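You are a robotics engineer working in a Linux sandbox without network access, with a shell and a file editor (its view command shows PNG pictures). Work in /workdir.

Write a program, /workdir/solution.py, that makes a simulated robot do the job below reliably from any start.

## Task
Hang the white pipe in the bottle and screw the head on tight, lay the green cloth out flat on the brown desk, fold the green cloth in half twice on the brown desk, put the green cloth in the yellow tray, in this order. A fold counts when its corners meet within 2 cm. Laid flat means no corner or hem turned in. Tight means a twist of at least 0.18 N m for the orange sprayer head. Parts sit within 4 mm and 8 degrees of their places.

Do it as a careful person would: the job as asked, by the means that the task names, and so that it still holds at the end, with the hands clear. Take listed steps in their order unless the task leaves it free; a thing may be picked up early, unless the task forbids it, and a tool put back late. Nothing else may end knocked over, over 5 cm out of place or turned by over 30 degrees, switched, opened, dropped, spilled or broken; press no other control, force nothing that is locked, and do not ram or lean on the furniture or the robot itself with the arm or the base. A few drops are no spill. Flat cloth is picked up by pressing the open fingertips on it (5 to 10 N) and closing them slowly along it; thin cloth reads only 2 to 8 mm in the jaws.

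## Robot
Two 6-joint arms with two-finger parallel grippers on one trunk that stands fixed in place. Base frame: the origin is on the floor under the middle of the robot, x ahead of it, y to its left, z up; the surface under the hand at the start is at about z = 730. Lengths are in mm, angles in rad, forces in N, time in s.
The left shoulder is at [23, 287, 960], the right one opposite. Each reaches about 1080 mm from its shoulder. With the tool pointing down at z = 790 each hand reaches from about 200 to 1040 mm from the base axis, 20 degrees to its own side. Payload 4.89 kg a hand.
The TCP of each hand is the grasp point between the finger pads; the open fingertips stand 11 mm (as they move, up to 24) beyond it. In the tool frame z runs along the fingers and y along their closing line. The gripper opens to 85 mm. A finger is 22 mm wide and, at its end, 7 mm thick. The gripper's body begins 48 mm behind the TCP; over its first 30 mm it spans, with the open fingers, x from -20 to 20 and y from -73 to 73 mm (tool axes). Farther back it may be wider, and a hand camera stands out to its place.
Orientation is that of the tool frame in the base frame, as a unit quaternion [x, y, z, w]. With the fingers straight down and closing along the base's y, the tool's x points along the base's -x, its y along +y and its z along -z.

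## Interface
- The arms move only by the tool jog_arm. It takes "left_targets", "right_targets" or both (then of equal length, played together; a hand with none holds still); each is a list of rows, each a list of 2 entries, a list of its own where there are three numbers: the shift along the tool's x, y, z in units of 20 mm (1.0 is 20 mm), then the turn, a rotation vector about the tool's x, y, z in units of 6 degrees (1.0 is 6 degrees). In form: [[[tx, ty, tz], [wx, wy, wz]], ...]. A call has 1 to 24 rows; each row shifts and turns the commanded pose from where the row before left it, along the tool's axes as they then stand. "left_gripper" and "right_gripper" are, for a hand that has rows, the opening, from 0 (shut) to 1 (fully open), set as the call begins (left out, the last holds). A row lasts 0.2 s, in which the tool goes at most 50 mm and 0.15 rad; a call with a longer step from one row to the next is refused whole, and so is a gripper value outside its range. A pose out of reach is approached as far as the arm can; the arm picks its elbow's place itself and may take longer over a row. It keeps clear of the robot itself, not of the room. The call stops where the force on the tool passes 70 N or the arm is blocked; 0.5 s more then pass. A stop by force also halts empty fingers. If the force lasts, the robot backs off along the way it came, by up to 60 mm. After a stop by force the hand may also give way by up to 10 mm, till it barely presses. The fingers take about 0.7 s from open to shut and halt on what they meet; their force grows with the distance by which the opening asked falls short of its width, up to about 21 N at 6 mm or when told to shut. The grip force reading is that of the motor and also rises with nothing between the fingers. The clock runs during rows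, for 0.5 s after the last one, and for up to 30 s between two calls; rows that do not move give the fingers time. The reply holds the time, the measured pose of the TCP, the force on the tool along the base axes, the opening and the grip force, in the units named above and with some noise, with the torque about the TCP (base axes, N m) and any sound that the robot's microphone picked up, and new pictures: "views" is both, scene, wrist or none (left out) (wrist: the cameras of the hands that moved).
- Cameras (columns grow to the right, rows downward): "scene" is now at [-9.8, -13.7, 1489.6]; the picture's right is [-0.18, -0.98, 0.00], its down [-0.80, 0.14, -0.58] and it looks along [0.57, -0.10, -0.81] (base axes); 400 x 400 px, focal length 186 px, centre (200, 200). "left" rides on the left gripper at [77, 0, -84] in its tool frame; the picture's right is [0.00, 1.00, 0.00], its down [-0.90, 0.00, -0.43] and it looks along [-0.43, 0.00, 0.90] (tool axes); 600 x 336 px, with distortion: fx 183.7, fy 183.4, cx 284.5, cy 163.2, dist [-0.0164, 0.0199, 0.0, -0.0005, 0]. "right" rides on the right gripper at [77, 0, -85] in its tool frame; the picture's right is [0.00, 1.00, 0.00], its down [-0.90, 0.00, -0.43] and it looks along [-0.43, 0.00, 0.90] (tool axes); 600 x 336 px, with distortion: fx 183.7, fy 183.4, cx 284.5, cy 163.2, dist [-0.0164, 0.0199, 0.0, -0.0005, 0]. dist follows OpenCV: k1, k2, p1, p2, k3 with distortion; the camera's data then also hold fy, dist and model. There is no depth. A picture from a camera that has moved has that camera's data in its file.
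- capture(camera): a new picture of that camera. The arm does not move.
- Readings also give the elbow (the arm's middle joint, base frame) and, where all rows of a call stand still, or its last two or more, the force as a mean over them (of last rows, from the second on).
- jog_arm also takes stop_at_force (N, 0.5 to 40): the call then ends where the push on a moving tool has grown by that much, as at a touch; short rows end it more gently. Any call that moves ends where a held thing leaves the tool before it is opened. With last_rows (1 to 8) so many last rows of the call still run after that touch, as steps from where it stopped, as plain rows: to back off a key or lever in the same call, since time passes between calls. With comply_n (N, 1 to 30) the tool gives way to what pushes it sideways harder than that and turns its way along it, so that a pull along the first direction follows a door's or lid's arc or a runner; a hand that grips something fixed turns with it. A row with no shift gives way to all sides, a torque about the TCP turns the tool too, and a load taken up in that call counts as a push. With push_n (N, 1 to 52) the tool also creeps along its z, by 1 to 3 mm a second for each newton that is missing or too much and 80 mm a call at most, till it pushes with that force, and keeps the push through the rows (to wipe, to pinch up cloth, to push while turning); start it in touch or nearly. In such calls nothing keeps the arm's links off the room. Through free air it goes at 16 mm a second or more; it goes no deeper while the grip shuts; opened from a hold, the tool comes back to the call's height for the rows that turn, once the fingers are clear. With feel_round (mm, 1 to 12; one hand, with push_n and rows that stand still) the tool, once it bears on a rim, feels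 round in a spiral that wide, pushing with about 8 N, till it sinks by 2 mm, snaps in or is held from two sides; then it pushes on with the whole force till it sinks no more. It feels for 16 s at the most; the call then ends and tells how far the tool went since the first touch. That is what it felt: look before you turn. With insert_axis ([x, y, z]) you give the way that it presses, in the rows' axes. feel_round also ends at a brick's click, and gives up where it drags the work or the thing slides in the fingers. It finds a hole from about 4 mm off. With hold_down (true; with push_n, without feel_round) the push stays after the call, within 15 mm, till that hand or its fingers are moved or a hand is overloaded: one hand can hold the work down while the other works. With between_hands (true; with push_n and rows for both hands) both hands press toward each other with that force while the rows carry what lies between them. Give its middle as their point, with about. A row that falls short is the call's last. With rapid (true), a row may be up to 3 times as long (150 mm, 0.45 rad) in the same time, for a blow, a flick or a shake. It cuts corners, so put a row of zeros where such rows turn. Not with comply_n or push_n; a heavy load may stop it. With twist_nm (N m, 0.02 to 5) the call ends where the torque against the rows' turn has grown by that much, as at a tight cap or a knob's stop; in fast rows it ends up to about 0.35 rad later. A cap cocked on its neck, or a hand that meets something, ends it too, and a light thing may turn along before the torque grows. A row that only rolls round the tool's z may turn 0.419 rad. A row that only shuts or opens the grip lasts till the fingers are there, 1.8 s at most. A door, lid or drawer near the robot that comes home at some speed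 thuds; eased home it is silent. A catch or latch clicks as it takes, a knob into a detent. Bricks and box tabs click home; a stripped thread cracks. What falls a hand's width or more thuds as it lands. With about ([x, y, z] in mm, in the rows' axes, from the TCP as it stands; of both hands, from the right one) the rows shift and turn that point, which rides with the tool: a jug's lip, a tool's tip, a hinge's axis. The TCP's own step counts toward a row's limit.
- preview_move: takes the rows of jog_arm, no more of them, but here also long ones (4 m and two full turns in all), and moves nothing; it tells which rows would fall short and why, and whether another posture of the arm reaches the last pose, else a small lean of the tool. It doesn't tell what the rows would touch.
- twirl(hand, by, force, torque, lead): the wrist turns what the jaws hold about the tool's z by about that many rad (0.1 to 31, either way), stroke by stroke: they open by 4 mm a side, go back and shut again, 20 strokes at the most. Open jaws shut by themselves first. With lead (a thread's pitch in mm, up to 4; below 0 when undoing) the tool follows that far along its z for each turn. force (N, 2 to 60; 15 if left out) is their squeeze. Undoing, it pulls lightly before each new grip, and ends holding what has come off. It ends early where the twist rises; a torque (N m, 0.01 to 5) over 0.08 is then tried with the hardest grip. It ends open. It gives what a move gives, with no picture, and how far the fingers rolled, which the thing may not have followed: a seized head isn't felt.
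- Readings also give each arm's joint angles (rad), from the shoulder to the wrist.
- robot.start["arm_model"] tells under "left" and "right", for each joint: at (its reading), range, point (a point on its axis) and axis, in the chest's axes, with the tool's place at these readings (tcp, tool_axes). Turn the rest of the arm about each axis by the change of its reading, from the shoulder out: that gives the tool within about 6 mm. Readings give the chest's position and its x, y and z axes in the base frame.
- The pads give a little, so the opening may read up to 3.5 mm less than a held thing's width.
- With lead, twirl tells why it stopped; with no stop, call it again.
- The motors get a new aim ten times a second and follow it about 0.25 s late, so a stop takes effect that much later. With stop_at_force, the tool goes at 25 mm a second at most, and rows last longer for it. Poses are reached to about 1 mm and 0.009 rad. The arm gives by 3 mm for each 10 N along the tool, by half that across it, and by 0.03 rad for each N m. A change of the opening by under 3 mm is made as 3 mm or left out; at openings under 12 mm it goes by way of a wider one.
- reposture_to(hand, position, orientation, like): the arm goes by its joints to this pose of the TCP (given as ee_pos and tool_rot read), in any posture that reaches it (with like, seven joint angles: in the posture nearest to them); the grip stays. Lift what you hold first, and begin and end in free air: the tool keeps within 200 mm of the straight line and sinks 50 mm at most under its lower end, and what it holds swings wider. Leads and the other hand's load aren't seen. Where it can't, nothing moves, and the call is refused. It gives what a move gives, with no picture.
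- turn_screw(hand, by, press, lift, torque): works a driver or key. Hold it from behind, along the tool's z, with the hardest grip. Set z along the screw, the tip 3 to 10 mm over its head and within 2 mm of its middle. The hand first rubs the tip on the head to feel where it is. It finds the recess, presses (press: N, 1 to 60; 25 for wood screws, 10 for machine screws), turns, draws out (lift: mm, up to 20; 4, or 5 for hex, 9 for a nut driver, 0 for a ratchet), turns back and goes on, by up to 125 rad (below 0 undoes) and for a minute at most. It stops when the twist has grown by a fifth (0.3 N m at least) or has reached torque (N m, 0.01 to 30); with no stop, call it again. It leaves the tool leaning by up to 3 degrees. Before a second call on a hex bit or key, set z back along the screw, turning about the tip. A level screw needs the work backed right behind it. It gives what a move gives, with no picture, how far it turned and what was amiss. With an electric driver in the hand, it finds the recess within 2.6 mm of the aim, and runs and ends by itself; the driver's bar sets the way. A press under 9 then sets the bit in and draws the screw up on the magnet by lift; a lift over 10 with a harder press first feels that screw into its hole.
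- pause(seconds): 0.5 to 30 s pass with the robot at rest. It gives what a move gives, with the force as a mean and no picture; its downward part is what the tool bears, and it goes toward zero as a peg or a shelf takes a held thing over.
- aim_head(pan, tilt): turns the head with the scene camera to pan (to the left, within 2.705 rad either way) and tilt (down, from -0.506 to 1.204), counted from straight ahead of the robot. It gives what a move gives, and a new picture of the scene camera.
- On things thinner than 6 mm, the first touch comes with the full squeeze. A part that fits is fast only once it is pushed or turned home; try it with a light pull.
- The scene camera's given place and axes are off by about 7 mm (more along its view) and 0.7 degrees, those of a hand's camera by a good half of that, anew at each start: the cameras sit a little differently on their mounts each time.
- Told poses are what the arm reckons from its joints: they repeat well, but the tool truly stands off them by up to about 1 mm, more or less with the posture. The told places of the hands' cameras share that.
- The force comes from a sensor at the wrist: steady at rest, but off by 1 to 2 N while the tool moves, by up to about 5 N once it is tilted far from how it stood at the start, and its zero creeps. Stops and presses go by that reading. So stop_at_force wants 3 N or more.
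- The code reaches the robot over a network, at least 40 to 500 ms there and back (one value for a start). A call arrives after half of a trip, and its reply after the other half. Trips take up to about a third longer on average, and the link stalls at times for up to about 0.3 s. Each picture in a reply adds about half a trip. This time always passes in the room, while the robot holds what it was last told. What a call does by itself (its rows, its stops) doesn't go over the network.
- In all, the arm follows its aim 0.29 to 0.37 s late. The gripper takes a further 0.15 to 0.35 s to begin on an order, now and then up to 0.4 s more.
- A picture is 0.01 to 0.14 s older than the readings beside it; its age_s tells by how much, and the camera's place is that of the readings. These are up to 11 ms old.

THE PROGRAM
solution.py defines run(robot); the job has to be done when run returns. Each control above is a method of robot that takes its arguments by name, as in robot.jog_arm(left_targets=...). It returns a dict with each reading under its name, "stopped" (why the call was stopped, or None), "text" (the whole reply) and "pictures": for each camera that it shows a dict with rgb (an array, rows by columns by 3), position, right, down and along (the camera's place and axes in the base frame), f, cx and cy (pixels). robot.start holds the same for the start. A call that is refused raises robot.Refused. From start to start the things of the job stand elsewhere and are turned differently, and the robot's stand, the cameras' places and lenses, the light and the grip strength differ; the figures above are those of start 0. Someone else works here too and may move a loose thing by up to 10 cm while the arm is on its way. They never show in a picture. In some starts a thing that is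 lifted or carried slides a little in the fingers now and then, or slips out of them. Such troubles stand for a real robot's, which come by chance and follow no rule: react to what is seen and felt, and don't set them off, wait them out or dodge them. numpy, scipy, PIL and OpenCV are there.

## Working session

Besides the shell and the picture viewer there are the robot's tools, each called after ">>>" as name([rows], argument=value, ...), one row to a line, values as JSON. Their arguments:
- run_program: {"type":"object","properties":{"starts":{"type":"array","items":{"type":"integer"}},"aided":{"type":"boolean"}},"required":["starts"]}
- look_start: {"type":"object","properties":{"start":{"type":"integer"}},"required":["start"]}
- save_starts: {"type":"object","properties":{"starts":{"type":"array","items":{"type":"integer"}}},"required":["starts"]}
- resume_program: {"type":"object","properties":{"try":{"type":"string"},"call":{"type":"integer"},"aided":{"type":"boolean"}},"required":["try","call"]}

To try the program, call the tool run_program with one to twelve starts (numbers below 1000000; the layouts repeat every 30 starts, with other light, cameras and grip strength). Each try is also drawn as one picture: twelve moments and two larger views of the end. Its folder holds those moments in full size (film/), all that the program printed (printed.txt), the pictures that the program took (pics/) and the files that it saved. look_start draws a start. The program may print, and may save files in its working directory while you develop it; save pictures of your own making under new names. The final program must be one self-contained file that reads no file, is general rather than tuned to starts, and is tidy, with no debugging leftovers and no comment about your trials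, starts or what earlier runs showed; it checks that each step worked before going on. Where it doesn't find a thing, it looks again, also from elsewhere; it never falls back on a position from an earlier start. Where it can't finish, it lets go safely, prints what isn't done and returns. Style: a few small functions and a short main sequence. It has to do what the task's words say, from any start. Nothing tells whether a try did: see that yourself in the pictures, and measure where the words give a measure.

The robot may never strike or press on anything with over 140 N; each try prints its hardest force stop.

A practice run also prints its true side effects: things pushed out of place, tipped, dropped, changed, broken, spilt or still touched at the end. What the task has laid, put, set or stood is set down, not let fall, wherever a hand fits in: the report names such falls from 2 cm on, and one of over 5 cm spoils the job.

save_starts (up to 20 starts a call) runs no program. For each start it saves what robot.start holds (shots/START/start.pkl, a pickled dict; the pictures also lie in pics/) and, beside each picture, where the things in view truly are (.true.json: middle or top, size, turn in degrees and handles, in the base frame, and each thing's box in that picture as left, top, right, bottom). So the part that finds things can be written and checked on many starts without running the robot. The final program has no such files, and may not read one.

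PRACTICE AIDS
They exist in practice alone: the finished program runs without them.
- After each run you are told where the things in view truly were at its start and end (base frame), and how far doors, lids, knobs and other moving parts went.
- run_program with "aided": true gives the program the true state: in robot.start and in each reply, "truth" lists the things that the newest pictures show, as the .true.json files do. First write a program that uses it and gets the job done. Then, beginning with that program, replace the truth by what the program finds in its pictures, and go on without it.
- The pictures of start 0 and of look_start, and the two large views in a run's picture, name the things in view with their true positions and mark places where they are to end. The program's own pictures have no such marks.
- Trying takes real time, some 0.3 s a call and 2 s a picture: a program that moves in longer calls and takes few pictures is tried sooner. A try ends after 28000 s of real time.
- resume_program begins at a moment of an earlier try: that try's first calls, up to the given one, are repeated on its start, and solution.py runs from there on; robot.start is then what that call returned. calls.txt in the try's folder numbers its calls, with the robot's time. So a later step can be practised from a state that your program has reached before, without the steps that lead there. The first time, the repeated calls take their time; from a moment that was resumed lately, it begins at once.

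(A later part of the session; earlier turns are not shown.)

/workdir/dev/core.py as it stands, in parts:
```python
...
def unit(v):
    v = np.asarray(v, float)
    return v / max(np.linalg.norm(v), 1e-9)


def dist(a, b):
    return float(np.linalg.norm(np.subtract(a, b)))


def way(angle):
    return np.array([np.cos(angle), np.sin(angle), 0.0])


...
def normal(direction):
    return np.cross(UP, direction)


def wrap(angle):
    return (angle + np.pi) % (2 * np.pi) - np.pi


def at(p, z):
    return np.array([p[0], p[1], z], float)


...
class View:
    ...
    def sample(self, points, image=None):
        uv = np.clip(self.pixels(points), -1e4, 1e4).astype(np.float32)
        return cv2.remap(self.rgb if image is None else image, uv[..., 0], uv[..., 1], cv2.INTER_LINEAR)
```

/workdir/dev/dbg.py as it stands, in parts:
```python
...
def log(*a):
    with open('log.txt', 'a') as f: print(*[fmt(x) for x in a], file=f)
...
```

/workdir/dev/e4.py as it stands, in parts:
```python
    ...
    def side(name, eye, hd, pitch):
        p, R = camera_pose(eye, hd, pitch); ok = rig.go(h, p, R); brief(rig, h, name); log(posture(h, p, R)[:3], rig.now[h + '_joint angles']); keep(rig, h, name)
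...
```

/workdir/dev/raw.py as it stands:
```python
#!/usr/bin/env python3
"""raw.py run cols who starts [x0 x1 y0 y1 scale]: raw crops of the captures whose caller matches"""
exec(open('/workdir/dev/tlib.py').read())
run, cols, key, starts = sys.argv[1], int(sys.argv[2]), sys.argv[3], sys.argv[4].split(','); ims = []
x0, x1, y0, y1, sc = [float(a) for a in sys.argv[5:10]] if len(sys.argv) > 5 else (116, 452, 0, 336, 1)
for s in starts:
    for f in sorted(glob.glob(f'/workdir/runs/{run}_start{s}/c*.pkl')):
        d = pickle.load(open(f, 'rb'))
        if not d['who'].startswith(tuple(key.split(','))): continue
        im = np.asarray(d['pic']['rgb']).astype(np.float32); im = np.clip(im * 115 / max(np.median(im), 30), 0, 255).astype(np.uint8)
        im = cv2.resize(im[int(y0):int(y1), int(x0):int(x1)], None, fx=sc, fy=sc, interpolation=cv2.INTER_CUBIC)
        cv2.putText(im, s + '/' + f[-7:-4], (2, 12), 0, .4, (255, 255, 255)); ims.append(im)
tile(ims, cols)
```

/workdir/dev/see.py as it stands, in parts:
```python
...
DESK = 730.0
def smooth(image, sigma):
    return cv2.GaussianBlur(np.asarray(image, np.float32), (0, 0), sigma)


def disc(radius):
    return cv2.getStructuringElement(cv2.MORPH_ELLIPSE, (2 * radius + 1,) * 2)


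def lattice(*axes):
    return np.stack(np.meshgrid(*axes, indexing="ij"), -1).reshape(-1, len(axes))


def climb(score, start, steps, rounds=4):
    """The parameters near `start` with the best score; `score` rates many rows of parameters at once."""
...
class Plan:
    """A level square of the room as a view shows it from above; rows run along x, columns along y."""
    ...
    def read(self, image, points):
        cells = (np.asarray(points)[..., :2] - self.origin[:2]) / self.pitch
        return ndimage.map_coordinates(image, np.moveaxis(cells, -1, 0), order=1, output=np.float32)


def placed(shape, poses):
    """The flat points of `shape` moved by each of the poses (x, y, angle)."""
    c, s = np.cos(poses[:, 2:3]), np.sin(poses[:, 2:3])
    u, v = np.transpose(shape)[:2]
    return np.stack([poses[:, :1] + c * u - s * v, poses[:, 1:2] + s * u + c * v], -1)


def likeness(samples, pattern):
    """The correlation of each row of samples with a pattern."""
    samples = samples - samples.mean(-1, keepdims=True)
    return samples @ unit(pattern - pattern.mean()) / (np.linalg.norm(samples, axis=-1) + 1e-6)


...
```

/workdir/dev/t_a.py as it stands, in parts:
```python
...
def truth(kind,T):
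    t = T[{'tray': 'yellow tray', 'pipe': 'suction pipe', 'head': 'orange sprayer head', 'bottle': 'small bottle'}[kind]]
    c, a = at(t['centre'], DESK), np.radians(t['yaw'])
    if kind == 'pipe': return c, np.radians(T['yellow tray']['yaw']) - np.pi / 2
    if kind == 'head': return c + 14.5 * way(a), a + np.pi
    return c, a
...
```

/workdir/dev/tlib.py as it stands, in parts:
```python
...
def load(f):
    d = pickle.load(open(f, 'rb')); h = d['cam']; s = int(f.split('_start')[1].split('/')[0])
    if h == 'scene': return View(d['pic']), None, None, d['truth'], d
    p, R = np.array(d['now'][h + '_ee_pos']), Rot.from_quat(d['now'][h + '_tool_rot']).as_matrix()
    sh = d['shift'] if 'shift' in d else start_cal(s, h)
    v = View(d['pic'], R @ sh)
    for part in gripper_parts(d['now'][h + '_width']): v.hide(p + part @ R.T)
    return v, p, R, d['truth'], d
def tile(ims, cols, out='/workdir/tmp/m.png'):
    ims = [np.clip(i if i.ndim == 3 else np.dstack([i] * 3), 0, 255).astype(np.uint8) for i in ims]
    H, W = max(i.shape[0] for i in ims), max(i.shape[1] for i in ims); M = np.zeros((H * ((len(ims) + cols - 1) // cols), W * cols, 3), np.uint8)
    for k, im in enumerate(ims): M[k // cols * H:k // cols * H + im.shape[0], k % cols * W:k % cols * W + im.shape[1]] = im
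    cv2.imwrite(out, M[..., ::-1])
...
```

View /workdir/tmp/m.png

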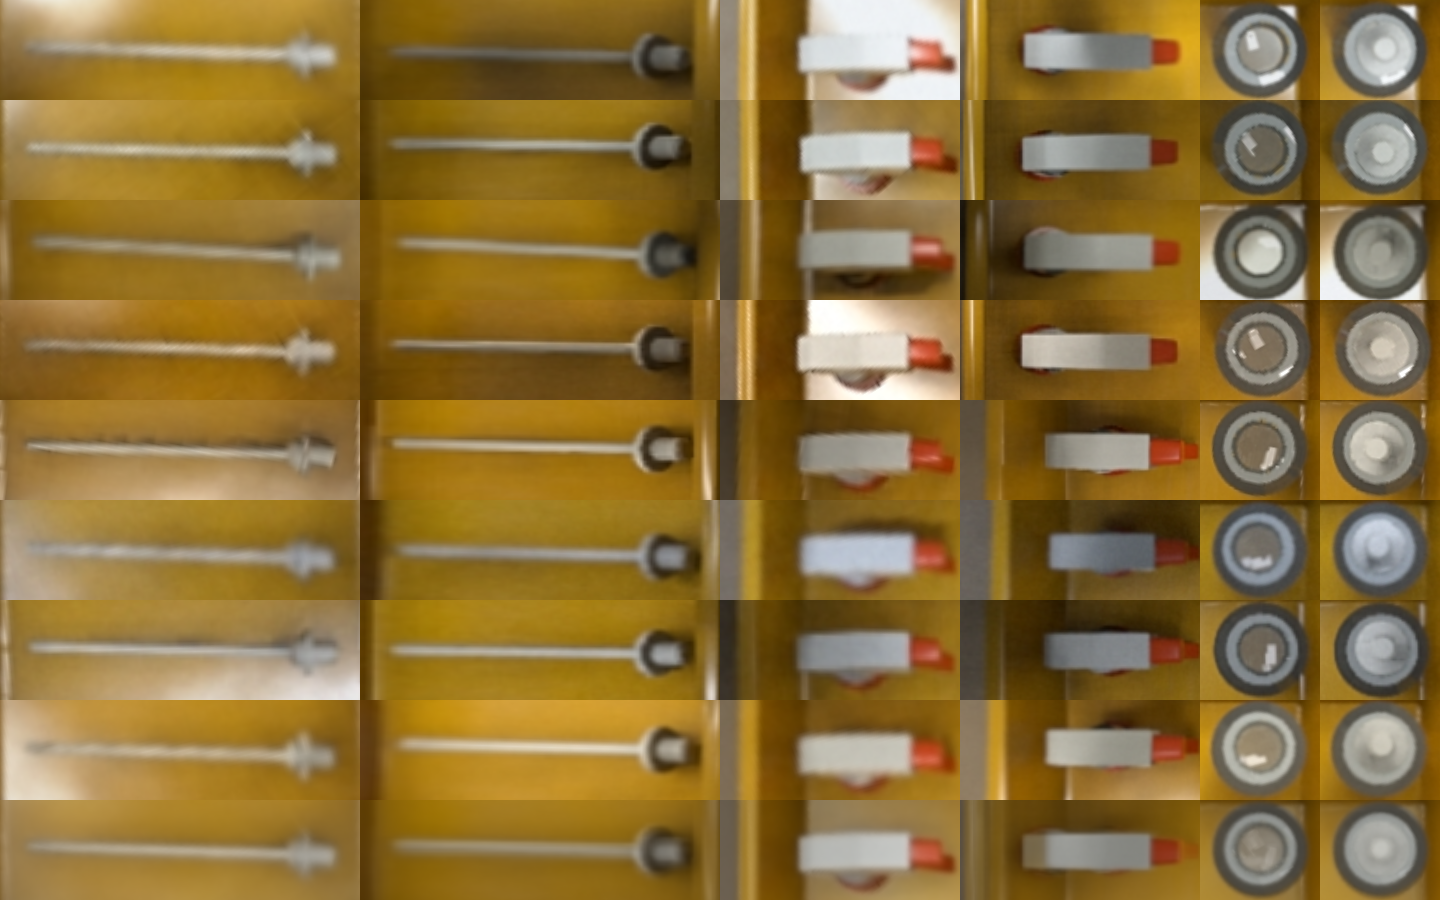

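```bash
cd /workdir/runs; ls 041_start2 | head -40; cat 041_start2/calls.txt | head -5; grep -il -E "someone|slipp|slid" */*.txt | head; grep -h -o -E "held thing left[^']{0,60}" */log.txt | sort | uniq -c; grep -c "held thing left" 04*/log.txt; grep -h "= " 041_start7/log.txt | head -30
```

```text
c005.pkl
c009.pkl
c013.pkl
c019.pkl
c023.pkl
c027.pkl
c030.pkl
c039.pkl
c043.pkl
c047.pkl
c053.pkl
c057.pkl
c060.pkl
c114.pkl
calls.txt
film
film.png
log.txt
pics
printed.txt
solution.py
1 3.2 s jog_arm
2 4.1 s jog_arm
3 5.6 s jog_arm
4 6.5 s jog_arm
5 6.6 s capture
041_start10/log.txt
041_start17/log.txt
041_start21/log.txt
041_start26/log.txt
041_start7/log.txt
     29 held thing left the tool; the commanded pose is now the measured one
040_start0/log.txt:0
040_start1/log.txt:0
040_start10/log.txt:1
040_start11/log.txt:0
040_start14/log.txt:0
040_start16/log.txt:0
040_start3/log.txt:0
040_start4/log.txt:0
040_start5/log.txt:0
040_start6/log.txt:1
040_start8/log.txt:0
040_start9/log.txt:0
041_start10/log.txt:0
041_start14/log.txt:0
041_start17/log.txt:0
041_start2/log.txt:0
041_start21/log.txt:0
041_start26/log.txt:0
041_start4/log.txt:0
041_start7/log.txt:0
      = bottle [754, -464, 809] y-93 t0 pipe [706, -320, 741] y-93 t86 head [654, -444, 764] y-93 t0 tray [702, -382, 756] y-93 t0 cloth [[601, 203, 731], [627, 126, 739], [527, 196, 766], [609, 335, 732]] 0.23 top 791
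      = bottle [753, -461, 809] y-93 t0 pipe [706, -315, 741] y-93 t86 head [654, -442, 764] y-93 t0 tray [702, -379, 756] y-93 t0
      = bottle [718, -317, 809] y-93 t0 pipe [672, -170, 743] y-93 t86 head [619, -297, 764] y-93 t0 tray [667, -234, 758] y-93 t0
      = bottle [718, -316, 809] y-93 t0 pipe [672, -169, 742] y-93 t86 head [619, -296, 764] y-93 t0 tray [667, -234, 757] y-93 t0
      = bottle [718, -316, 809] y-94 t0 pipe [673, -169, 741] y-93 t86 tray [668, -233, 756] y-93 t0
      = pipe [673, -169, 742] y-91 t87
      = pipe [672, -170, 964] y-91 t86
      = pipe [672, -170, 966] y-91 t87
      = pipe [872, -317, 929] y-81 t75
      = pipe [870, -317, 929] y-81 t75
      = pipe [705, -184, 964] y-8 t74
      = pipe [683, -256, 983] y16 t1
      = pipe [682, -256, 982] y15 t0
      = pipe [719, -315, 978] y15 t1
      = pipe [718, -316, 977] y16 t0
      = pipe [718, -316, 976] y16 t0
      = pipe [719, -314, 857] y15 t1
      = pipe [718, -314, 848] y15 t1
      = pipe [718, -316, 823] y15 t0
      = head [618, -298, 964] y-93 t0
      = head [618, -297, 964] y-93 t0
      = head [633, -286, 945] y-20 t1
      = head [632, -286, 944] y-20 t1
      = head [704, -311, 933] y-20 t0
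      = head [705, -311, 933] y-20 t1
      = pipe [719, -316, 823] y15 t0 head [706, -311, 914] y-20 t2
      = bottle [719, -316, 809] y-94 t1 pipe [720, -316, 823] y15 t1 head [705, -311, 908] y-20 t1
      = bottle [718, -315, 809] y-109 t1 pipe [719, -316, 823] y-1 t1 head [704, -319, 905] y14 t1
      = bottle [719, -315, 809] y-109 t1 pipe [720, -316, 823] y-1 t1 head [705, -319, 906] y14 t1
      = bottle [720, -315, 809] y-109 t0 pipe [720, -316, 823] y-1 t0 head [705, -319, 905] y14 t0
```

```bash
cd /workdir/dev; python3 raw.py 041 8 hang_pipe 2,4,7,10,14,17,21,26 215 355 110 320 1.25
```

```text
(no output)
```

View /workdir/tmp/m.png

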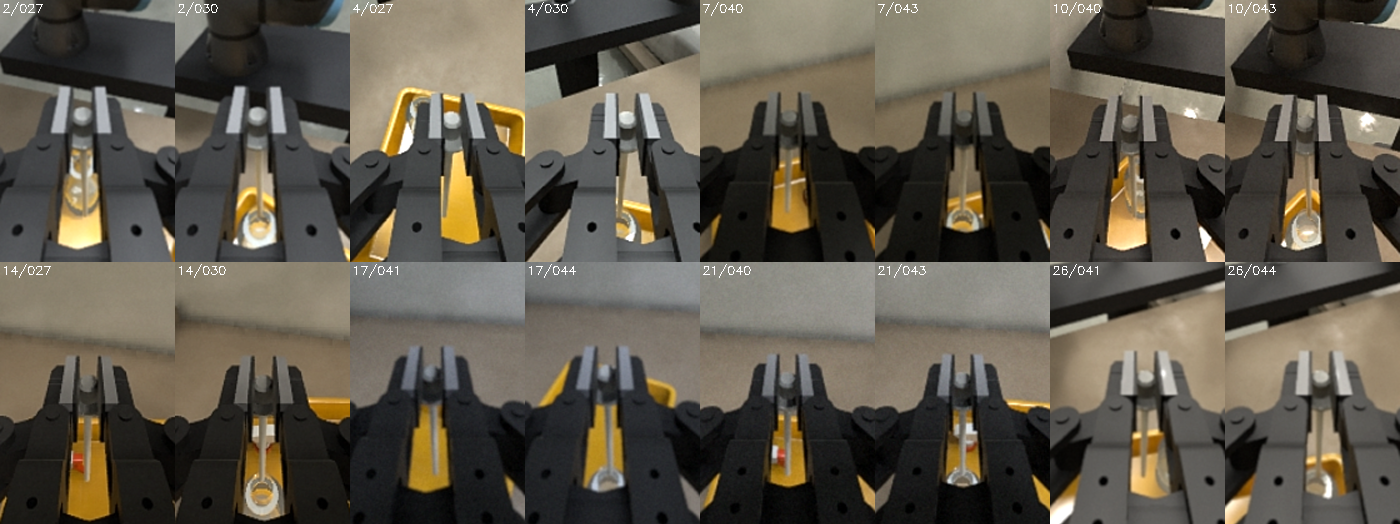

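```bash
cd /workdir/runs; cat > /workdir/dev/t_d.py <<'E'
import glob,re,json,numpy as np,collections
res=collections.defaultdict(list)
for f in sorted(glob.glob('/workdir/runs/0[234]*_start*/log.txt')):
    run,s=f.split('/')[3].split('_start'); first={}; touched=False; out=set()
    for l in open(f):
        if l.startswith('#') and ('stop_at_force' in l or 'push_n' in l): break
        if l.strip().startswith('='):
            for k,v in re.findall(r'(bottle|pipe|head|tray) (\[[^\]]*\])',l)+[('cloth',x) for x in re.findall(r'cloth (\[\[.*\]\])',l)]:
                p=np.array(json.loads(v),float); p=p.mean(0) if p.ndim>1 else p
                first.setdefault(k,p)
                if np.linalg.norm(p-first[k])>15: out.add(k)
    res[int(s)].append(run+''.join('*'+k for k in out))
for s in sorted(res): print(s,len(res[s]),[r for r in res[s] if '*' in r])
E
python3 /workdir/dev/t_d.py; grep -H "held thing left" 0[34]*/log.txt | cut -c1-150 | sed 's/log.txt//' | awk '{print $1,$3}' | tr '\n' ';'; for f in 00*_start*/log.txt; do echo $f $(grep -o "head \[[^]]*\]" $f | head -3); done
```

```text
0 16 []
1 17 []
2 13 []
3 14 []
4 11 []
5 16 []
6 13 []
7 20 []
8 15 []
9 13 []
10 15 []
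11 13 []
12 2 []
13 1 []
14 3 []
15 1 []
16 2 []
17 2 []
18 1 []
19 1 []
21 1 []
26 1 []
030_start10/:#77 pinch<<genexpr><spread;030_start11/:#57 sweep<unfurl;030_start2/:#82 fling<spread;030_start5/:#45 pinch<<genexpr><spread;031_start8/:#26 fling<unfurl<lay_flat;036_start1/:#69 transfer;038_start10/:#95 scoop<fold_twice;038_start3/:#119 scoop<transfer;038_start9/:#21 pinch<pinch_corner<unfurl;040_start10/:#140 grip<plough<transfer;040_start6/:#120 grip<plough<transfer;008_start0/log.txt
009_start0/log.txt
```

```bash
cd /workdir/dev; cat > parts.py <<'E'


FLOOR, RIM, NECK = DESK + 4, DESK + 53, DESK + 154
TRAY = (270.0, 226.0)
Thing = namedtuple("Thing", "fit place heading")


def tint(rgb, a, b):
    """How much one colour channel outweighs another."""
    rgb = np.asarray(rgb, np.float32) + 12
    return np.log(rgb[..., a] / rgb[..., b])


def biggest(mask):
    labels, _ = ndimage.label(mask)
    return labels == 1 + np.argmax(np.bincount(labels.ravel(), minlength=2)[1:])


def peaks(plan, image, count):
    """The places of the highest local maxima of an image."""
    cells = np.argwhere((image == ndimage.maximum_filter(image, 7)) & plan.seen)
    return plan.place(cells[np.argsort(-image[tuple(cells.T)])[:count]])


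def match(plan, image, seeds, regions):
    """Fits a pattern, given as (u values, v values, level), with its origin near one of the seeds."""
    shape = np.vstack([lattice(u, v) for u, v, _ in regions])
    pattern = np.concatenate([np.full(len(u) * len(v), level) for u, v, level in regions])

    def rating(picture):
        return lambda poses: likeness(plan.read(picture, placed(shape, poses)), pattern)

    rough, angles, fits = rating(smooth(image, 2)), np.arange(0, 2 * np.pi, 0.05), []
    trials = np.array([[*seed[:2], angle] for seed in seeds for angle in angles]).reshape(len(seeds), -1, 3)
    starts = np.array([row[np.argmax(rough(row))] for row in trials])
    for start in starts[np.argsort(-rough(starts))[:4]]:
        fits.append(climb(rating(image), climb(rough, start, [3, 3, 0.04], 2)[0], [1, 1, 0.012], 3))
    pose, fit = max(fits, key=lambda pair: pair[1])
    return Thing(fit, at(pose, DESK), pose[2])


def find_tray(view, around):
    """The tray's middle and the way along its longer side."""
    plan = Plan(view, around, 340, RIM, 2.0)
    yellow = ndimage.binary_closing(smooth(tint(plan.rgb, 0, 2), 0.7) * plan.seen > 0.8, disc(3))
    outline = plan.place(np.argwhere(biggest(yellow)))[:, :2].astype(np.float32)
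    if len(outline) < 500:
        return Thing(0, at(around, DESK), 0)
    middle, sides, degrees = cv2.minAreaRect(outline)
    fit = 1 - dist(sorted(sides, reverse=True), TRAY) / 40
    return Thing(fit, at(middle, DESK), np.radians(degrees + 90 * (sides[1] > sides[0])))


def find_pipe(view, around):
    """The pipe's flange and the way from there to its short end."""
    plan = Plan(view, around, 260, FLOOR + 10, 1.0)
    pale = tint(plan.rgb, 2, 0) + 0.5 * np.log(plan.rgb[..., 2] + 12)
    pale = np.minimum(cv2.morphologyEx(smooth(pale, 1), cv2.MORPH_TOPHAT, disc(16)), 1) * plan.seen
    tube, plug = np.arange(-134, -18, 6), np.arange(-8, 11, 3)
    return match(plan, pale, peaks(plan, smooth(pale, 4), 60), [
        (tube, [-1, 0, 1], 1), (tube, [-9, -6, 6, 9], 0), (plug, [-4, -2, 0, 2, 4], 1), ([-2, 0, 2], [-8, 8], 1),
        (plug, [-17, 17], 0), ([22, 25], [-4, 0, 4], 0), ([-146, -143], [-1, 1], 0)])


def find_head(view, around):
    """The axis of the head's collar and the way its nozzle points."""
    plan = Plan(view, around, 230, FLOOR + 60, 1.0)
    red = smooth(tint(plan.rgb, 0, 1), 0.7)
    body = np.arange(-48, 0, 4)
    nozzle = match(plan, red, peaks(plan, smooth(red, 4), 12), [
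        (body, [-9, -4, 0, 4, 9], 0), (body[5:], [-19, -16, 16, 19], 0.35),
        ([-3, -2], np.arange(-4, 5), 0), ([2, 3, 6, 9], np.arange(-4, 5), 1), ([3, 7], [-14, -11, 11, 14], 0.35)])
    return nozzle._replace(place=nozzle.place - 35 * way(nozzle.heading))


def find_bottle(view, around):
    """The bottle's axis, from the pale ring under its neck."""
    plan = Plan(view, around, 230, NECK - 30, 1.0)
    light = np.log(smooth(plan.rgb[..., 2], 0.7) + 12)
    circle = np.array([way(a)[:2] for a in np.arange(0, 2 * np.pi, np.pi / 16)])

    def ring(places, inner=14.5, outer=19.5, cap=0.3):
        pale, dark = (plan.read(light, places[:, None, :2] + r * circle) for r in (inner, outer))
        return np.clip((pale - dark) / cap, -1, 1).mean(1)

    trials = plan.points[::2, ::2][ndimage.binary_erosion(plan.seen[::2, ::2], iterations=10)]
    start = trials[np.argmax(ring(trials))]
    place, _ = climb(lambda places: ring(places, 15.5, 18.5, 0.6), start[:2], [0.8, 0.8], 2)
    return Thing(ring(start[None])[0], at(place, DESK), 0)
E
cat > t_b.py <<'E'
exec(open('/workdir/dev/t_a.py').read().split("if __name__")[0]); exec(open('/workdir/dev/parts.py').read())
import time
kinds=sys.argv[1].split(','); pats=sys.argv[2].split(',')
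F=dict(tray=find_tray,pipe=find_pipe,head=find_head,bottle=find_bottle); N={'tray': 'yellow tray', 'pipe': 'suction pipe', 'head': 'orange sprayer head', 'bottle': 'small bottle'}
for kind in kinds:
  for pat in pats:
    run,who=pat.split(':'); out=[]
    for f in sorted(glob.glob(f'/workdir/runs/{run}_start*/c*.pkl')):
        d=pickle.load(open(f,'rb'))
        if d['cam']!='right' or not d['who'].startswith(who) or N[kind] not in d['truth'] or 'yellow tray' not in d['truth']: continue
        v,p,R,T,d=load(f); c,a=truth(kind,T)
        if kind=='pipe': c=c+62.5*way(a)
        t0=time.time(); t=F[kind](v,np.array(T['yellow tray']['centre'],float)); e=t.place-c
        da=np.degrees(wrap((t.heading-a)*(2 if kind=='tray' else 1)))/(2 if kind=='tray' else 1)
        out.append('%s:%d(%.0f,%.0f%s)'%(f.split('start')[1].split('/')[0],t.fit*100,e@way(a),e@normal(way(a)),'' if kind=='bottle' else ',%.0f'%da))
    print(kind,pat,'%.1fs'%(time.time()-t0),*out)
E
python3 t_b.py tray,bottle '041:locate<pick,041:over_neck,020:'; python3 t_b.py pipe '041:locate<pick<ha,041:pick<hang,041:locate<pick<sc,020:';python3 t_b.py head '041:locate<pick,041:pick<scr,020:'
```

```text
tray 041:locate<pick 0.1s 10:96(-0,1,-0) 10:97(-0,1,0) 14:96(1,0,-1) 14:98(1,0,-1) 17:86(-2,1,-1) 17:86(-1,1,-1) 2:93(-1,1,-0) 2:91(-0,1,-0) 21:88(1,-0,0) 21:88(1,-0,0) 26:99(-1,1,-0) 26:98(-0,1,-0) 4:95(-1,-0,-0) 4:95(-1,-0,0) 7:98(1,-1,-0) 7:98(1,-1,-1)
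tray 041:over_neck 0.1s 10:97(1,1,-0) 10:97(1,2,-0) 10:-124(61,1,-89) 14:-109(58,0,89) 14:-109(58,0,89) 14:77(1,4,-1) 17:85(-1,1,-0) 17:77(-1,-1,-0) 17:29(-9,70,7) 2:74(4,1,-0) 2:94(-0,2,-1) 2:-175(68,3,-90) 21:-150(67,0,-89) 21:-150(67,0,-89) 21:92(0,-2,1) 26:97(-0,1,0) 26:97(-0,1,0) 26:58(-5,72,7) 4:96(1,0,-0) 4:96(1,1,0) 4:-107(89,38,-54) 7:-97(1,39,-0) 7:-102(1,39,-0) 7:94(-1,2,-0)
tray 020: 0.1s 0:94(-1,-2,0) 0:94(-1,-0,-0) 0:90(0,-1,-0) 0:92(-0,-1,-0) 1:99(-2,-0,-1) 1:99(1,-1,-1) 1:98(-2,-3,-1) 1:97(-1,-0,-1) 10:97(-0,1,-1) 10:96(1,0,-1) 10:96(-0,1,-0) 10:94(2,0,-1) 11:88(4,-1,-0) 11:90(3,-2,0) 11:88(2,-2,0) 11:88(2,-1,0) 2:92(-0,2,-0) 2:93(-2,1,-0) 2:92(-1,3,-1) 2:94(-0,1,-0) 5:97(1,-0,-0) 5:99(-0,1,-0) 5:98(2,1,-0) 5:93(3,-0,-0) 7:98(1,-1,0) 7:98(-1,-1,0) 7:95(-0,1,0) 7:97(0,-1,0) 8:91(1,-1,-0) 8:94(1,-1,-0) 8:91(1,-1,0) 8:91(1,-1,-0)
bottle 041:locate<pick 0.3s 10:93(1,1) 10:77(-16,-100) 14:93(1,2) 14:76(-29,-19) 17:87(-1,1) 17:77(-144,-7) 2:89(0,1) 2:77(-0,0) 21:84(1,1) 21:75(-22,-17) 26:93(-1,2) 26:83(-147,-7) 4:81(-22,-12) 4:81(-23,-13) 7:94(1,-0) 7:75(-22,-17)
bottle 041:over_neck 0.4s 10:100(1,1) 10:100(1,1) 10:100(-0,1) 14:93(-1,2) 14:100(-0,2) 14:100(2,1) 17:90(-2,1) 17:100(-1,-0) 17:95(-3,-3) 2:100(1,1) 2:100(-0,1) 2:100(-3,3) 21:100(1,1) 21:100(1,-0) 21:100(0,-1) 26:100(-0,1) 26:100(-1,1) 26:100(1,-3) 4:100(0,0) 4:100(-0,1) 4:100(2,0) 7:92(-0,-0) 7:100(-0,-0) 7:100(-1,0)
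bottle 020: 0.3s 0:99(1,-1) 0:83(0,-1) 0:97(-144,-13) 0:84(1,-1) 1:88(-0,1) 1:81(1,0) 1:93(-1,-1) 1:92(0,1) 10:88(2,2) 10:90(2,1) 10:91(1,1) 10:93(1,1) 11:88(2,0) 11:91(3,-1) 11:94(1,-2) 11:88(-33,-23) 2:96(2,2) 2:73(-24,-100) 2:85(1,3) 2:84(0,1) 5:79(2,1) 5:86(-39,-63) 5:97(-45,-61) 5:93(1,1) 7:94(2,-1) 7:82(-34,-23) 7:96(0,1) 7:86(-29,-26) 8:96(2,-0) 8:79(-33,-21) 8:95(1,-1) 8:88(-29,-26)
pipe 041:locate<pick<ha 0.9s 10:94(-2,-1,-2) 14:93(-1,-2,-1) 17:90(-3,-3,-2) 2:91(2,-2,-2) 21:85(-147,-40,-89) 26:84(-2,-2,-2) 4:97(-1,-1,-1) 7:92(3,-3,-3)
pipe 041:pick<hang 0.9s 10:97(-4,2,-0) 10:88(-143,-38,-89) 14:91(-9,1,-1) 14:90(-146,-39,-91) 17:90(-6,-3,-1) 17:72(24,211,-1) 2:96(-3,-2,-0) 2:65(-147,170,93) 21:90(-8,-1,-1) 21:84(-147,-43,-90) 26:95(-6,1,-1) 26:86(-143,104,90) 4:96(-2,3,-0) 4:87(-149,93,91) 7:94(-0,-2,-3) 7:74(-142,-39,-89)
pipe 041:locate<pick<sc 1.0s 10:83(73,-190,0) 14:84(-98,-183,-90) 17:83(81,-112,-90) 2:70(74,-192,-1) 21:88(-93,-183,-88) 26:83(82,-28,89) 4:86(80,24,91) 7:87(-97,-180,-90)
pipe 020: 1.0s 0:92(29,166,90) 0:89(3,-2,-2) 0:89(6,-1,-2) 0:89(29,34,-90) 1:81(28,161,89) 1:80(30,166,89) 1:84(33,165,89) 1:78(27,37,-91) 10:94(-3,-1,-2) 10:96(-4,0,-2) 10:98(-3,-1,-2) 10:97(-3,-1,-2) 11:91(-148,-42,-89) 11:88(-147,-41,-89) 11:90(-147,-43,-89) 11:89(-148,-42,-89) 2:90(3,-1,-2) 2:95(-1,-3,-2) 2:97(-2,-3,-2) 2:97(-2,-2,-2) 5:92(15,-49,-0) 5:97(-1,-2,-2) 5:96(-2,0,-2) 5:94(-0,-0,-2) 7:90(2,-0,-1) 7:93(3,-3,-1) 7:94(0,-2,-2) 7:95(2,-1,-1) 8:90(1,-1,-2) 8:90(-150,-40,-90) 8:90(-150,-41,-89) 8:85(-121,3,178)
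head 041:locate<pick 0.3s 10:94(0,6,-8) 10:93(0,7,-9) 14:97(-0,-2,2) 14:97(1,-2,2) 17:97(2,-2,3) 17:97(3,-2,2) 2:89(13,1,-177) 2:88(11,6,-155) 21:97(-0,-1,2) 21:97(-0,-1,1) 26:97(1,-2,3) 26:97(1,-2,3) 4:97(1,-1,-0) 4:97(1,-0,0) 7:91(1,2,-9) 7:91(2,2,-9)
head 041:pick<scr 0.4s 10:90(15,-118,-164) 10:90(99,-80,-101) 14:98(-0,-0,0) 14:89(19,-48,93) 17:98(4,-0,1) 17:92(187,-147,164) 2:88(-93,-14,-12) 2:88(21,-164,44) 21:99(-0,-0,1) 21:91(54,-24,151) 26:97(1,2,1) 26:92(190,-146,164) 4:91(-94,43,3) 4:89(136,-82,-80) 7:86(-56,85,-62) 7:89(78,-85,-102)
head 020: 0.3s 0:96(1,0,2) 0:97(2,-1,2) 0:97(1,-1,3) 0:96(1,0,2) 1:97(2,-2,1) 1:96(-1,-1,3) 1:97(2,1,3) 1:96(2,-1,1) 10:95(0,4,-8) 10:88(-79,8,-9) 10:94(1,8,-11) 10:88(8,88,-82) 11:96(-0,1,1) 11:97(-2,2,-0) 11:98(0,2,0) 11:98(-1,1,1) 2:90(1,6,-15) 2:89(13,5,-161) 2:91(2,4,-15) 2:88(11,5,-157) 5:94(0,4,-11) 5:87(3,6,-16) 5:91(-0,9,-12) 5:92(2,7,-17) 7:95(0,0,-1) 7:95(2,0,1) 7:97(1,-2,0) 7:94(0,1,-5) 8:94(0,1,1) 8:89(95,-9,176) 8:97(1,1,-1) 8:95(-1,1,1)
```

```bash
cd /workdir/dev; cat > t_c2.py <<'E'
exec(open('/workdir/dev/t_a.py').read().split("if __name__")[0]); exec(open('/workdir/dev/parts.py').read())
ims=[];ims2=[];ims3=[]
for s,who in ((10,'pick<scr'),(2,'pick<scr'),(7,'pick<scr'),(10,'locate<pick<ha'),(2,'locate<pick<ha'),(21,'locate<pick<ha')):
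    f=[f for f in sorted(glob.glob(f'/workdir/runs/041_start{s}/c*.pkl')) if pickle.load(open(f,'rb'))['who'].startswith(who)][0]
    v,p,R,T,d=load(f); P=Plan(v,np.array(T['yellow tray']['centre'],float),170,780,1.5)
    ims.append(P.rgb); ims2.append(tint(P.rgb,0,1)*200); ims3.append(tint(P.rgb,2,0)*130+230)
    c,a=truth('head',T); px=lambda q:v.sample(np.array([[q]]))[0,0]
    print(s,'nozzle',px(at(c+42*way(a),788)),'body',px(at(c+10*way(a),794)),'floor',px(at(c+10*way(a)+35*normal(way(a)),734)),px(at(T['yellow tray']['centre'],734)))
tile(ims+ims2+ims3,6)
E
python3 t_c2.py
```

```text
10 nozzle [127  40  13] body [158 151 139] floor [108  72  10] [144 100  19]
2 nozzle [147  57  29] body [117 121 118] floor [108  78  15] [183 140  23]
7 nozzle [145  64  39] body [155 157 147] floor [103  75  27] [150 111  14]
10 nozzle [210  92  64] body [225 216 203] floor [208 179 149] [208 167 108]
2 nozzle [236 148 129] body [225 230 232] floor [238 240 244] [238 241 238]
21 nozzle [181  85  66] body [148 154 157] floor [110  80  19] [167 129  28]
```

View /workdir/tmp/m.png

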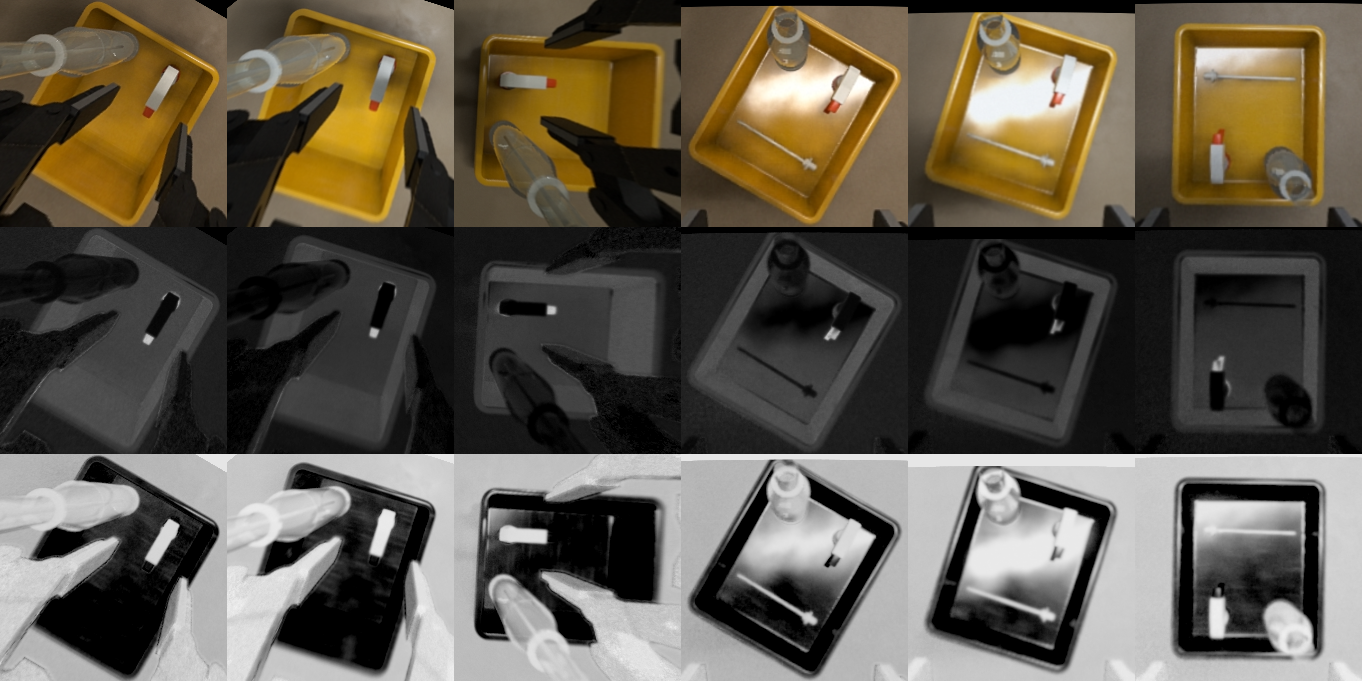

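```bash
cd /workdir/dev; python3 - <<'E'
s=open('parts.py').read()
a=s.index('def match('); b=s.index('def find_tray')
s=s[:a]+'''def match(plan, image, seeds, regions):
    """Fits a pattern of regions (u values, v values, level) to an image, with its origin near one of the seeds."""
    shape = np.vstack([lattice(u, v) for u, v, _ in regions])
    level, weight = np.array([(z, 1 / len(u) / len(v)) for u, v, z in regions for _ in range(len(u) * len(v))]).T

    def fit(poses):
        return 1 - 3 * (plan.read(image, placed(shape, poses)) - level) ** 2 @ weight / len(regions)

    trials = [np.array([[*seed[:2], angle] for angle in np.arange(0, 2 * np.pi, 0.03)]) for seed in seeds]
    starts = np.array([poses[np.argmax(fit(poses))] for poses in trials])
    pose, best = max((climb(fit, start, [2, 2, 0.025]) for start in starts[np.argsort(-fit(starts))[:6]]), key=lambda r: r[1])
    return Thing(best, at(pose, DESK), pose[2])


'''+s[b:]
a=s.index('def find_pipe(')
s=s[:a]+'''def find_pipe(view, around):
    """The pipe's flange and the way from there to its short end."""
    plan = Plan(view, around, 260, FLOOR + 10, 1.0)
    pale = smooth(tint(plan.rgb, 2, 0) + 0.5 * np.log(plan.rgb[..., 2] + 12), 0.8)
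    pale = np.minimum(cv2.morphologyEx(pale, cv2.MORPH_TOPHAT, disc(16)) / 0.5, 1) * plan.seen
    tube, plug = np.arange(-134, -18, 6), np.arange(-7, 11, 3)
    return match(plan, pale, peaks(plan, smooth(pale, 5), 40), [
        (tube, [-1, 0, 1], 1), (tube, [7, 9], 0), (tube, [-7, -9], 0), (plug, [-4, -2, 0, 2, 4], 1), ([-1, 1], [-7, 7], 1),
        (plug, [-17, 17], 0), ([21, 24], [-4, 0, 4], 0), ([-147, -144], [-1, 1], 0)])


def find_head(view, around):
    """The axis of the head's collar and the way its nozzle points."""
    plan = Plan(view, around, 230, FLOOR + 60, 1.0)
    red = np.clip(smooth(tint(plan.rgb, 0, 1), 0.7) / 0.7, 0, 1)
    body, narrow = np.arange(-56, -8, 4), np.arange(-4, 5, 2)
    nozzle = match(plan, red, peaks(plan, smooth(red, 4), 6), [
        (body, [-10, -5, 0, 5, 10], 0), (body[6:], [-16, 16], 0.45), ([-10, -9], narrow, 0), ([-5, -4, -1, 2], narrow, 1)])
    return nozzle._replace(place=nozzle.place - 42 * way(nozzle.heading))


def find_bottle(view, around):
    """The bottle's axis, from the pale ring under its neck."""
    plan = Plan(view, around, 230, NECK - 30, 1.0)
    light = np.log(smooth(plan.rgb[..., 2], 0.7) + 12)
    grey = np.clip(1 - abs(smooth(tint(plan.rgb, 0, 2), 1)) / 0.5, 0, 1) * plan.seen
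    circle = np.array([way(a)[:2] for a in np.arange(0, 2 * np.pi, np.pi / 16)])

    def ring(places, inner=14.5, outer=19.5, cap=0.3):
        pale, dark, plain = (plan.read(image, places[:, None, :2] + r * circle) for image, r in ((light, inner), (light, outer), (grey, inner)))
        return np.minimum((pale - dark) / cap, np.minimum(3 * plain, 1)).mean(1)

    trials = plan.points[::2, ::2].reshape(-1, 3)
    start = trials[np.argmax(ring(trials))]
    place, _ = climb(lambda places: ring(places, 15.5, 18.5, 0.6), start[:2], [0.8, 0.8], 2)
    return Thing(ring(start[None])[0], at(place, DESK), 0)
'''
open('parts.py','w').write(s)
E
sed -i 's/for f in sorted(glob.glob(f.\/workdir\/runs\/{run}_start\*\/c\*.pkl.)):/&/' t_b.py
python3 t_b.py bottle '041:locate<pick,041:over_neck,020:'; python3 t_b.py pipe '041:locate<pick<ha,041:pick<hang,041:locate<pick<sc,020:';python3 t_b.py head '041:locate<pick,041:pick<scr,020:'
```

```text
bottle 041:locate<pick 0.8s 10:92(1,1) 10:73(-19,-99) 14:93(1,2) 14:61(-0,1) 17:87(-1,1) 17:65(-3,0) 2:97(1,1) 2:77(-0,0) 21:84(1,1) 21:75(-22,-17) 26:93(-1,2) 26:66(-144,-10) 4:79(0,1) 4:76(-23,-13) 7:90(1,-0) 7:69(-0,-2)
bottle 041:over_neck 1.0s 10:100(1,1) 10:100(1,1) 10:100(-0,1) 14:93(-1,2) 14:100(-0,2) 14:100(2,1) 17:90(-2,1) 17:100(-1,-0) 17:95(-3,-3) 2:100(1,1) 2:100(-0,1) 2:100(-3,3) 21:100(1,1) 21:100(1,-0) 21:100(0,-1) 26:100(-0,1) 26:100(-1,1) 26:100(1,-3) 4:100(0,0) 4:100(-0,1) 4:100(2,0) 7:92(-0,-0) 7:100(-0,-0) 7:100(-1,0)
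bottle 020: 1.0s 0:99(1,-1) 0:83(0,-1) 0:92(-143,-16) 0:84(1,-1) 1:88(-0,2) 1:80(1,0) 1:92(-1,-1) 1:91(0,1) 10:88(1,1) 10:89(2,0) 10:89(1,1) 10:91(1,1) 11:88(2,0) 11:91(3,-1) 11:94(1,-2) 11:74(1,-1) 2:96(1,1) 2:67(-27,-98) 2:85(1,3) 2:84(0,1) 5:79(2,1) 5:86(1,1) 5:89(2,1) 5:93(1,1) 7:93(1,-1) 7:98(0,-2) 7:96(0,1) 7:46(141,-175) 8:96(2,-0) 8:88(1,-2) 8:94(1,-1) 8:59(-29,-25)
pipe 041:locate<pick<ha 0.9s 10:88(-1,-1,-2) 14:96(-1,-2,-2) 17:81(-193,-84,180) 2:96(-1,-2,-2) 21:81(-165,0,-179) 26:83(-192,-83,-180) 4:85(23,168,94) 7:85(25,-43,2)
pipe 041:pick<hang 1.0s 10:68(-122,2,-42) 10:79(-230,10,-4) 14:72(-125,-40,12) 14:77(-144,-38,-88) 17:73(-6,-2,-1) 17:75(-7,112,111) 2:76(-3,-3,-2) 2:65(-139,-46,-161) 21:65(-25,-37,155) 21:75(29,-34,-97) 26:83(-6,0,-1) 26:68(-9,114,112) 4:69(-125,-38,-177) 4:74(-141,-38,-85) 7:84(1,-2,-3) 7:67(-31,182,15)
pipe 041:locate<pick<sc 1.1s 10:79(72,-178,-94) 14:81(-130,-223,-88) 17:79(-138,-227,-180) 2:78(77,-192,0) 21:77(79,-185,-93) 26:78(79,-189,1) 4:86(77,26,94) 7:83(78,-189,2)
pipe 020: 0.8s 0:77(28,-47,1) 0:68(-77,0,142) 0:75(-156,211,-180) 0:78(-134,-45,178) 1:75(12,-44,3) 1:72(-169,6,-89) 1:80(-149,212,177) 1:73(23,-49,-1) 10:83(14,-47,2) 10:81(-3,-1,-3) 10:85(-1,-3,-3) 10:80(20,-47,1) 11:75(-146,-43,-86) 11:78(-146,-43,-87) 11:78(-155,204,-177) 11:80(-166,3,179) 2:94(-2,-1,-2) 2:88(-1,-3,-1) 2:88(11,-48,2) 2:95(-2,-2,-2) 5:84(13,-47,2) 5:85(-0,-2,-2) 5:80(18,-46,3) 5:85(-147,118,88) 7:86(26,-45,3) 7:81(25,-46,3) 7:79(12,-44,3) 7:86(24,-46,1) 8:87(1,-1,-2) 8:78(-146,-41,-87) 8:86(-138,-43,177) 8:78(21,-46,1)
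head 041:locate<pick 0.4s 10:86(42,-46,86) 10:86(32,-45,78) 14:94(-1,-1,1) 14:76(-12,9,-42) 17:97(2,-2,3) 17:97(3,-2,2) 2:83(81,18,-148) 2:82(81,18,-148) 21:97(-1,-1,1) 21:97(-0,-1,1) 26:76(71,-181,91) 26:76(101,-182,90) 4:84(33,-45,77) 4:84(28,-43,70) 7:81(85,18,-145) 7:82(86,16,-148)
head 041:pick<scr 0.4s 10:95(-1,1,-0) 10:88(104,-7,178) 14:77(91,-176,91) 14:82(-56,55,-82) 17:84(53,-42,102) 17:85(-60,-53,71) 2:97(0,-0,-0) 2:86(98,-4,-180) 21:78(60,-40,100) 21:77(-52,-57,86) 26:82(49,-41,100) 26:90(-102,10,-13) 4:97(-0,-2,0) 4:87(102,11,-172) 7:97(0,-1,-1) 7:87(103,0,172)
head 020: 0.3s 0:77(11,2,-167) 0:97(1,-1,2) 0:97(1,-1,3) 0:97(1,-1,4) 1:96(2,-2,1) 1:96(-1,-1,2) 1:79(-8,11,-39) 1:95(1,-3,2) 10:83(36,-47,77) 10:96(-2,1,-1) 10:94(0,5,-8) 10:94(-0,4,-6) 11:95(-1,1,1) 11:96(-2,1,1) 11:73(233,-92,174) 11:97(-1,0,1) 2:84(82,17,-150) 2:85(84,17,-151) 2:74(80,20,-146) 2:86(83,14,-155) 5:92(0,4,-11) 5:86(31,-44,70) 5:87(27,-45,68) 5:85(24,-43,64) 7:71(89,92,-87) 7:75(-9,9,-40) 7:96(0,-2,0) 7:75(116,90,-87) 8:78(77,-35,128) 8:78(60,-46,99) 8:75(-11,12,-46) 8:78(63,-43,106)
```

```bash
cd /workdir/dev; python3 - <<'E'
s=open('parts.py').read()
a=s.index('def peaks('); b=s.index('def find_tray')
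s=s[:a]+'''def blobs(plan, image, size, count):
    """The places where an image is brightest against its surroundings."""
    image = smooth(image, size) - smooth(image, 3 * size)
    cells = np.argwhere((image == ndimage.maximum_filter(image, 7)) & plan.seen)
    return plan.place(cells[np.argsort(-image[tuple(cells.T)])[:count]])


def match(plan, image, seeds, edges, step):
    """Fits edges (u0, v0, u1, v1) and their mirror images, each brighter by `step` on its left, round one of the seeds."""
    ends = np.array(edges + [(u1, -v1, u0, -v0) for u0, v0, u1, v1 in edges], float).reshape(-1, 2, 2)
    points = np.vstack([np.linspace(a, b, 8) for a, b in ends])
    left = np.repeat([unit(b - a)[::-1] * [-1, 1] for a, b in ends], 8, 0)

    def contrasts(poses, gaps=(2.5, -5), cap=step):
        inner, outer = (plan.read(image, placed(points + gap * left, poses)) for gap in gaps)
        return np.clip((inner - outer) / cap, -1, 1).reshape(len(poses), len(ends), 8).mean(2)

    def fit(poses):
        each = contrasts(poses)
        return (each.mean(1) + each.min(1)) / 2

    trials = [np.array([[*seed[:2], angle] for angle in np.arange(0, 2 * np.pi, 0.025)]) for seed in seeds]
    starts = np.array([poses[np.argmax(contrasts(poses).mean(1))] for poses in trials])
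    starts = starts[np.argsort(-contrasts(starts).mean(1))[:8]]
    pose, best = max((climb(fit, start, [2, 2, 0.03], 2) for start in starts), key=lambda result: result[1])
    pose, _ = climb(lambda poses: contrasts(poses, (2, -2), 9 * step).mean(1), pose, [1, 1, 0.015], 3)
    return Thing(best, at(pose, DESK), pose[2])


'''+s[b:]
a=s.index('def find_pipe('); b=s.index('def find_bottle')
s=s[:a]+'''def find_pipe(view, around):
    """The pipe's flange and the way from there to its short end."""
    plan = Plan(view, around, 260, FLOOR + 10, 1.0)
    pale = smooth(tint(plan.rgb, 2, 0) + 0.5 * np.log(plan.rgb[..., 2] + 12), 0.8)
    edges = [(-135, -2.5, -80, -2.5), (-75, -2.5, -20, -2.5), (-7, -9, 3, -9), (4, -7, 12, -6), (15.5, -4, 15.5, 0), (-10, -4, -9, -8)]
    return match(plan, pale, blobs(plan, pale, 5, 60), edges, 0.35)


def find_head(view, around):
    """The axis of the head's collar and the way its nozzle points."""
    plan = Plan(view, around, 230, FLOOR + 60, 1.0)
    r, g, b = np.moveaxis(smooth(plan.rgb, 0.7) + 10, -1, 0)
    red = np.clip((r - g - 0.48 * (r - b)) / r / 0.15, 0, 1)
    white = np.clip(1 - (g - b) / r / 0.5, 0, 1) * (1 - red) - red
    edges = [(-58, -12.4, -36, -12.4), (-32, -12.4, -12, -12.4), (-7, -4, -7, 0), (4, -7, -3, -7)]
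    nozzle = match(plan, white, blobs(plan, red, 4, 10), edges, 0.5)
    return nozzle._replace(place=nozzle.place - 42 * way(nozzle.heading))


'''+s[b:]
open('parts.py','w').write(s)
E
python3 t_b.py pipe '041:locate<pick<ha,041:pick<hang,041:locate<pick<sc,020:';python3 t_b.py head '041:locate<pick,041:pick<scr,020:'
```

```text
pipe 041:locate<pick<ha 1.1s 10:100(-1,-1,-2) 14:90(-1,-2,-2) 17:98(-0,-4,-2) 2:96(0,-2,-2) 21:58(-150,51,90) 26:86(0,-3,-2) 4:100(1,-1,-1) 7:100(3,-3,-4)
pipe 041:pick<hang 0.9s 10:100(-5,1,-1) 10:46(-145,-1,-90) 14:95(-5,1,-1) 14:89(-145,-35,-90) 17:92(-116,-1,179) 17:86(-144,-2,-90) 2:100(-5,-3,-1) 2:56(-146,-39,-90) 21:100(-4,-2,-1) 21:96(-148,-37,-90) 26:98(-2,0,-1) 26:91(-144,-19,-89) 4:100(-6,2,-1) 4:85(-151,89,92) 7:100(-2,-2,-3) 7:36(-137,-41,-2)
pipe 041:locate<pick<sc 0.9s 10:72(67,-189,2) 14:54(-86,-186,178) 17:72(82,-18,90) 2:34(-107,19,-111) 21:60(-21,36,177) 26:67(81,-118,-91) 4:78(-84,-190,179) 7:93(-95,-177,-89)
pipe 020: 0.9s 0:92(3,-2,-2) 0:100(1,-2,-2) 0:81(1,-1,-2) 0:83(2,-2,-2) 1:57(1,-5,-2) 1:55(4,-1,-1) 1:97(4,-5,-2) 1:54(15,-49,1) 10:100(-1,-1,-2) 10:100(-0,-0,-2) 10:100(1,-1,-2) 10:100(-0,-1,-2) 11:94(-149,-36,-88) 11:65(-148,-34,-88) 11:87(-147,-37,-88) 11:76(-148,-35,-88) 2:99(-0,-1,-2) 2:100(1,-4,-2) 2:100(-0,-3,-2) 2:100(1,-3,-2) 5:100(2,-0,-2) 5:100(1,-2,-2) 5:100(2,-0,-2) 5:100(2,-1,-2) 7:100(3,-1,-1) 7:100(2,-3,-1) 7:100(0,-2,-1) 7:100(2,-1,-1) 8:94(-1,-1,-1) 8:48(-150,-45,-89) 8:53(-123,0,180) 8:58(-149,49,88)
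head 041:locate<pick 0.3s 10:40(-0,8,-12) 10:46(2,16,-24) 14:96(-1,-3,2) 14:96(-1,-3,1) 17:100(0,-2,0) 17:99(1,-2,-0) 2:33(55,-25,165) 2:33(55,-26,165) 21:98(-1,-2,2) 21:99(-2,-2,1) 26:99(-0,-2,1) 26:99(-1,-3,1) 4:56(-0,-3,3) 4:55(-0,-1,0) 7:59(0,2,-4) 7:57(0,3,-4)
head 041:pick<scr 0.4s 10:64(-1,3,-4) 10:25(90,9,-116) 14:45(-1,5,-8) 14:31(-114,22,-10) 17:50(2,3,-4) 17:32(-51,-55,86) 2:68(-0,2,-4) 2:28(86,8,-115) 21:77(-1,-2,3) 21:35(-66,-62,89) 26:54(0,-2,3) 26:30(-55,-72,97) 4:73(-1,1,-2) 4:31(118,36,-178) 7:67(0,2,-4) 7:27(90,17,-122)
head 020: 0.3s 0:100(0,-1,1) 0:99(1,-3,2) 0:99(1,-2,2) 0:99(-0,-2,2) 1:98(1,-3,1) 1:98(-2,-3,2) 1:96(1,-0,2) 1:98(1,-4,2) 10:38(-0,8,-14) 10:41(-2,3,-6) 10:45(-0,4,-10) 10:45(-1,5,-11) 11:99(-2,1,0) 11:96(-3,-0,1) 11:95(-1,1,2) 11:95(-2,-1,2) 2:41(3,16,-25) 2:35(57,-27,163) 2:34(-0,-7,3) 2:41(3,15,-24) 5:39(-1,6,-10) 5:32(-0,1,-4) 5:47(38,-47,86) 5:39(0,8,-13) 7:97(-0,0,0) 7:86(1,-0,0) 7:78(-0,-4,2) 7:76(-0,-2,2) 8:80(-1,2,-2) 8:87(-1,-1,2) 8:80(-0,-1,2) 8:81(-1,-1,2)
```

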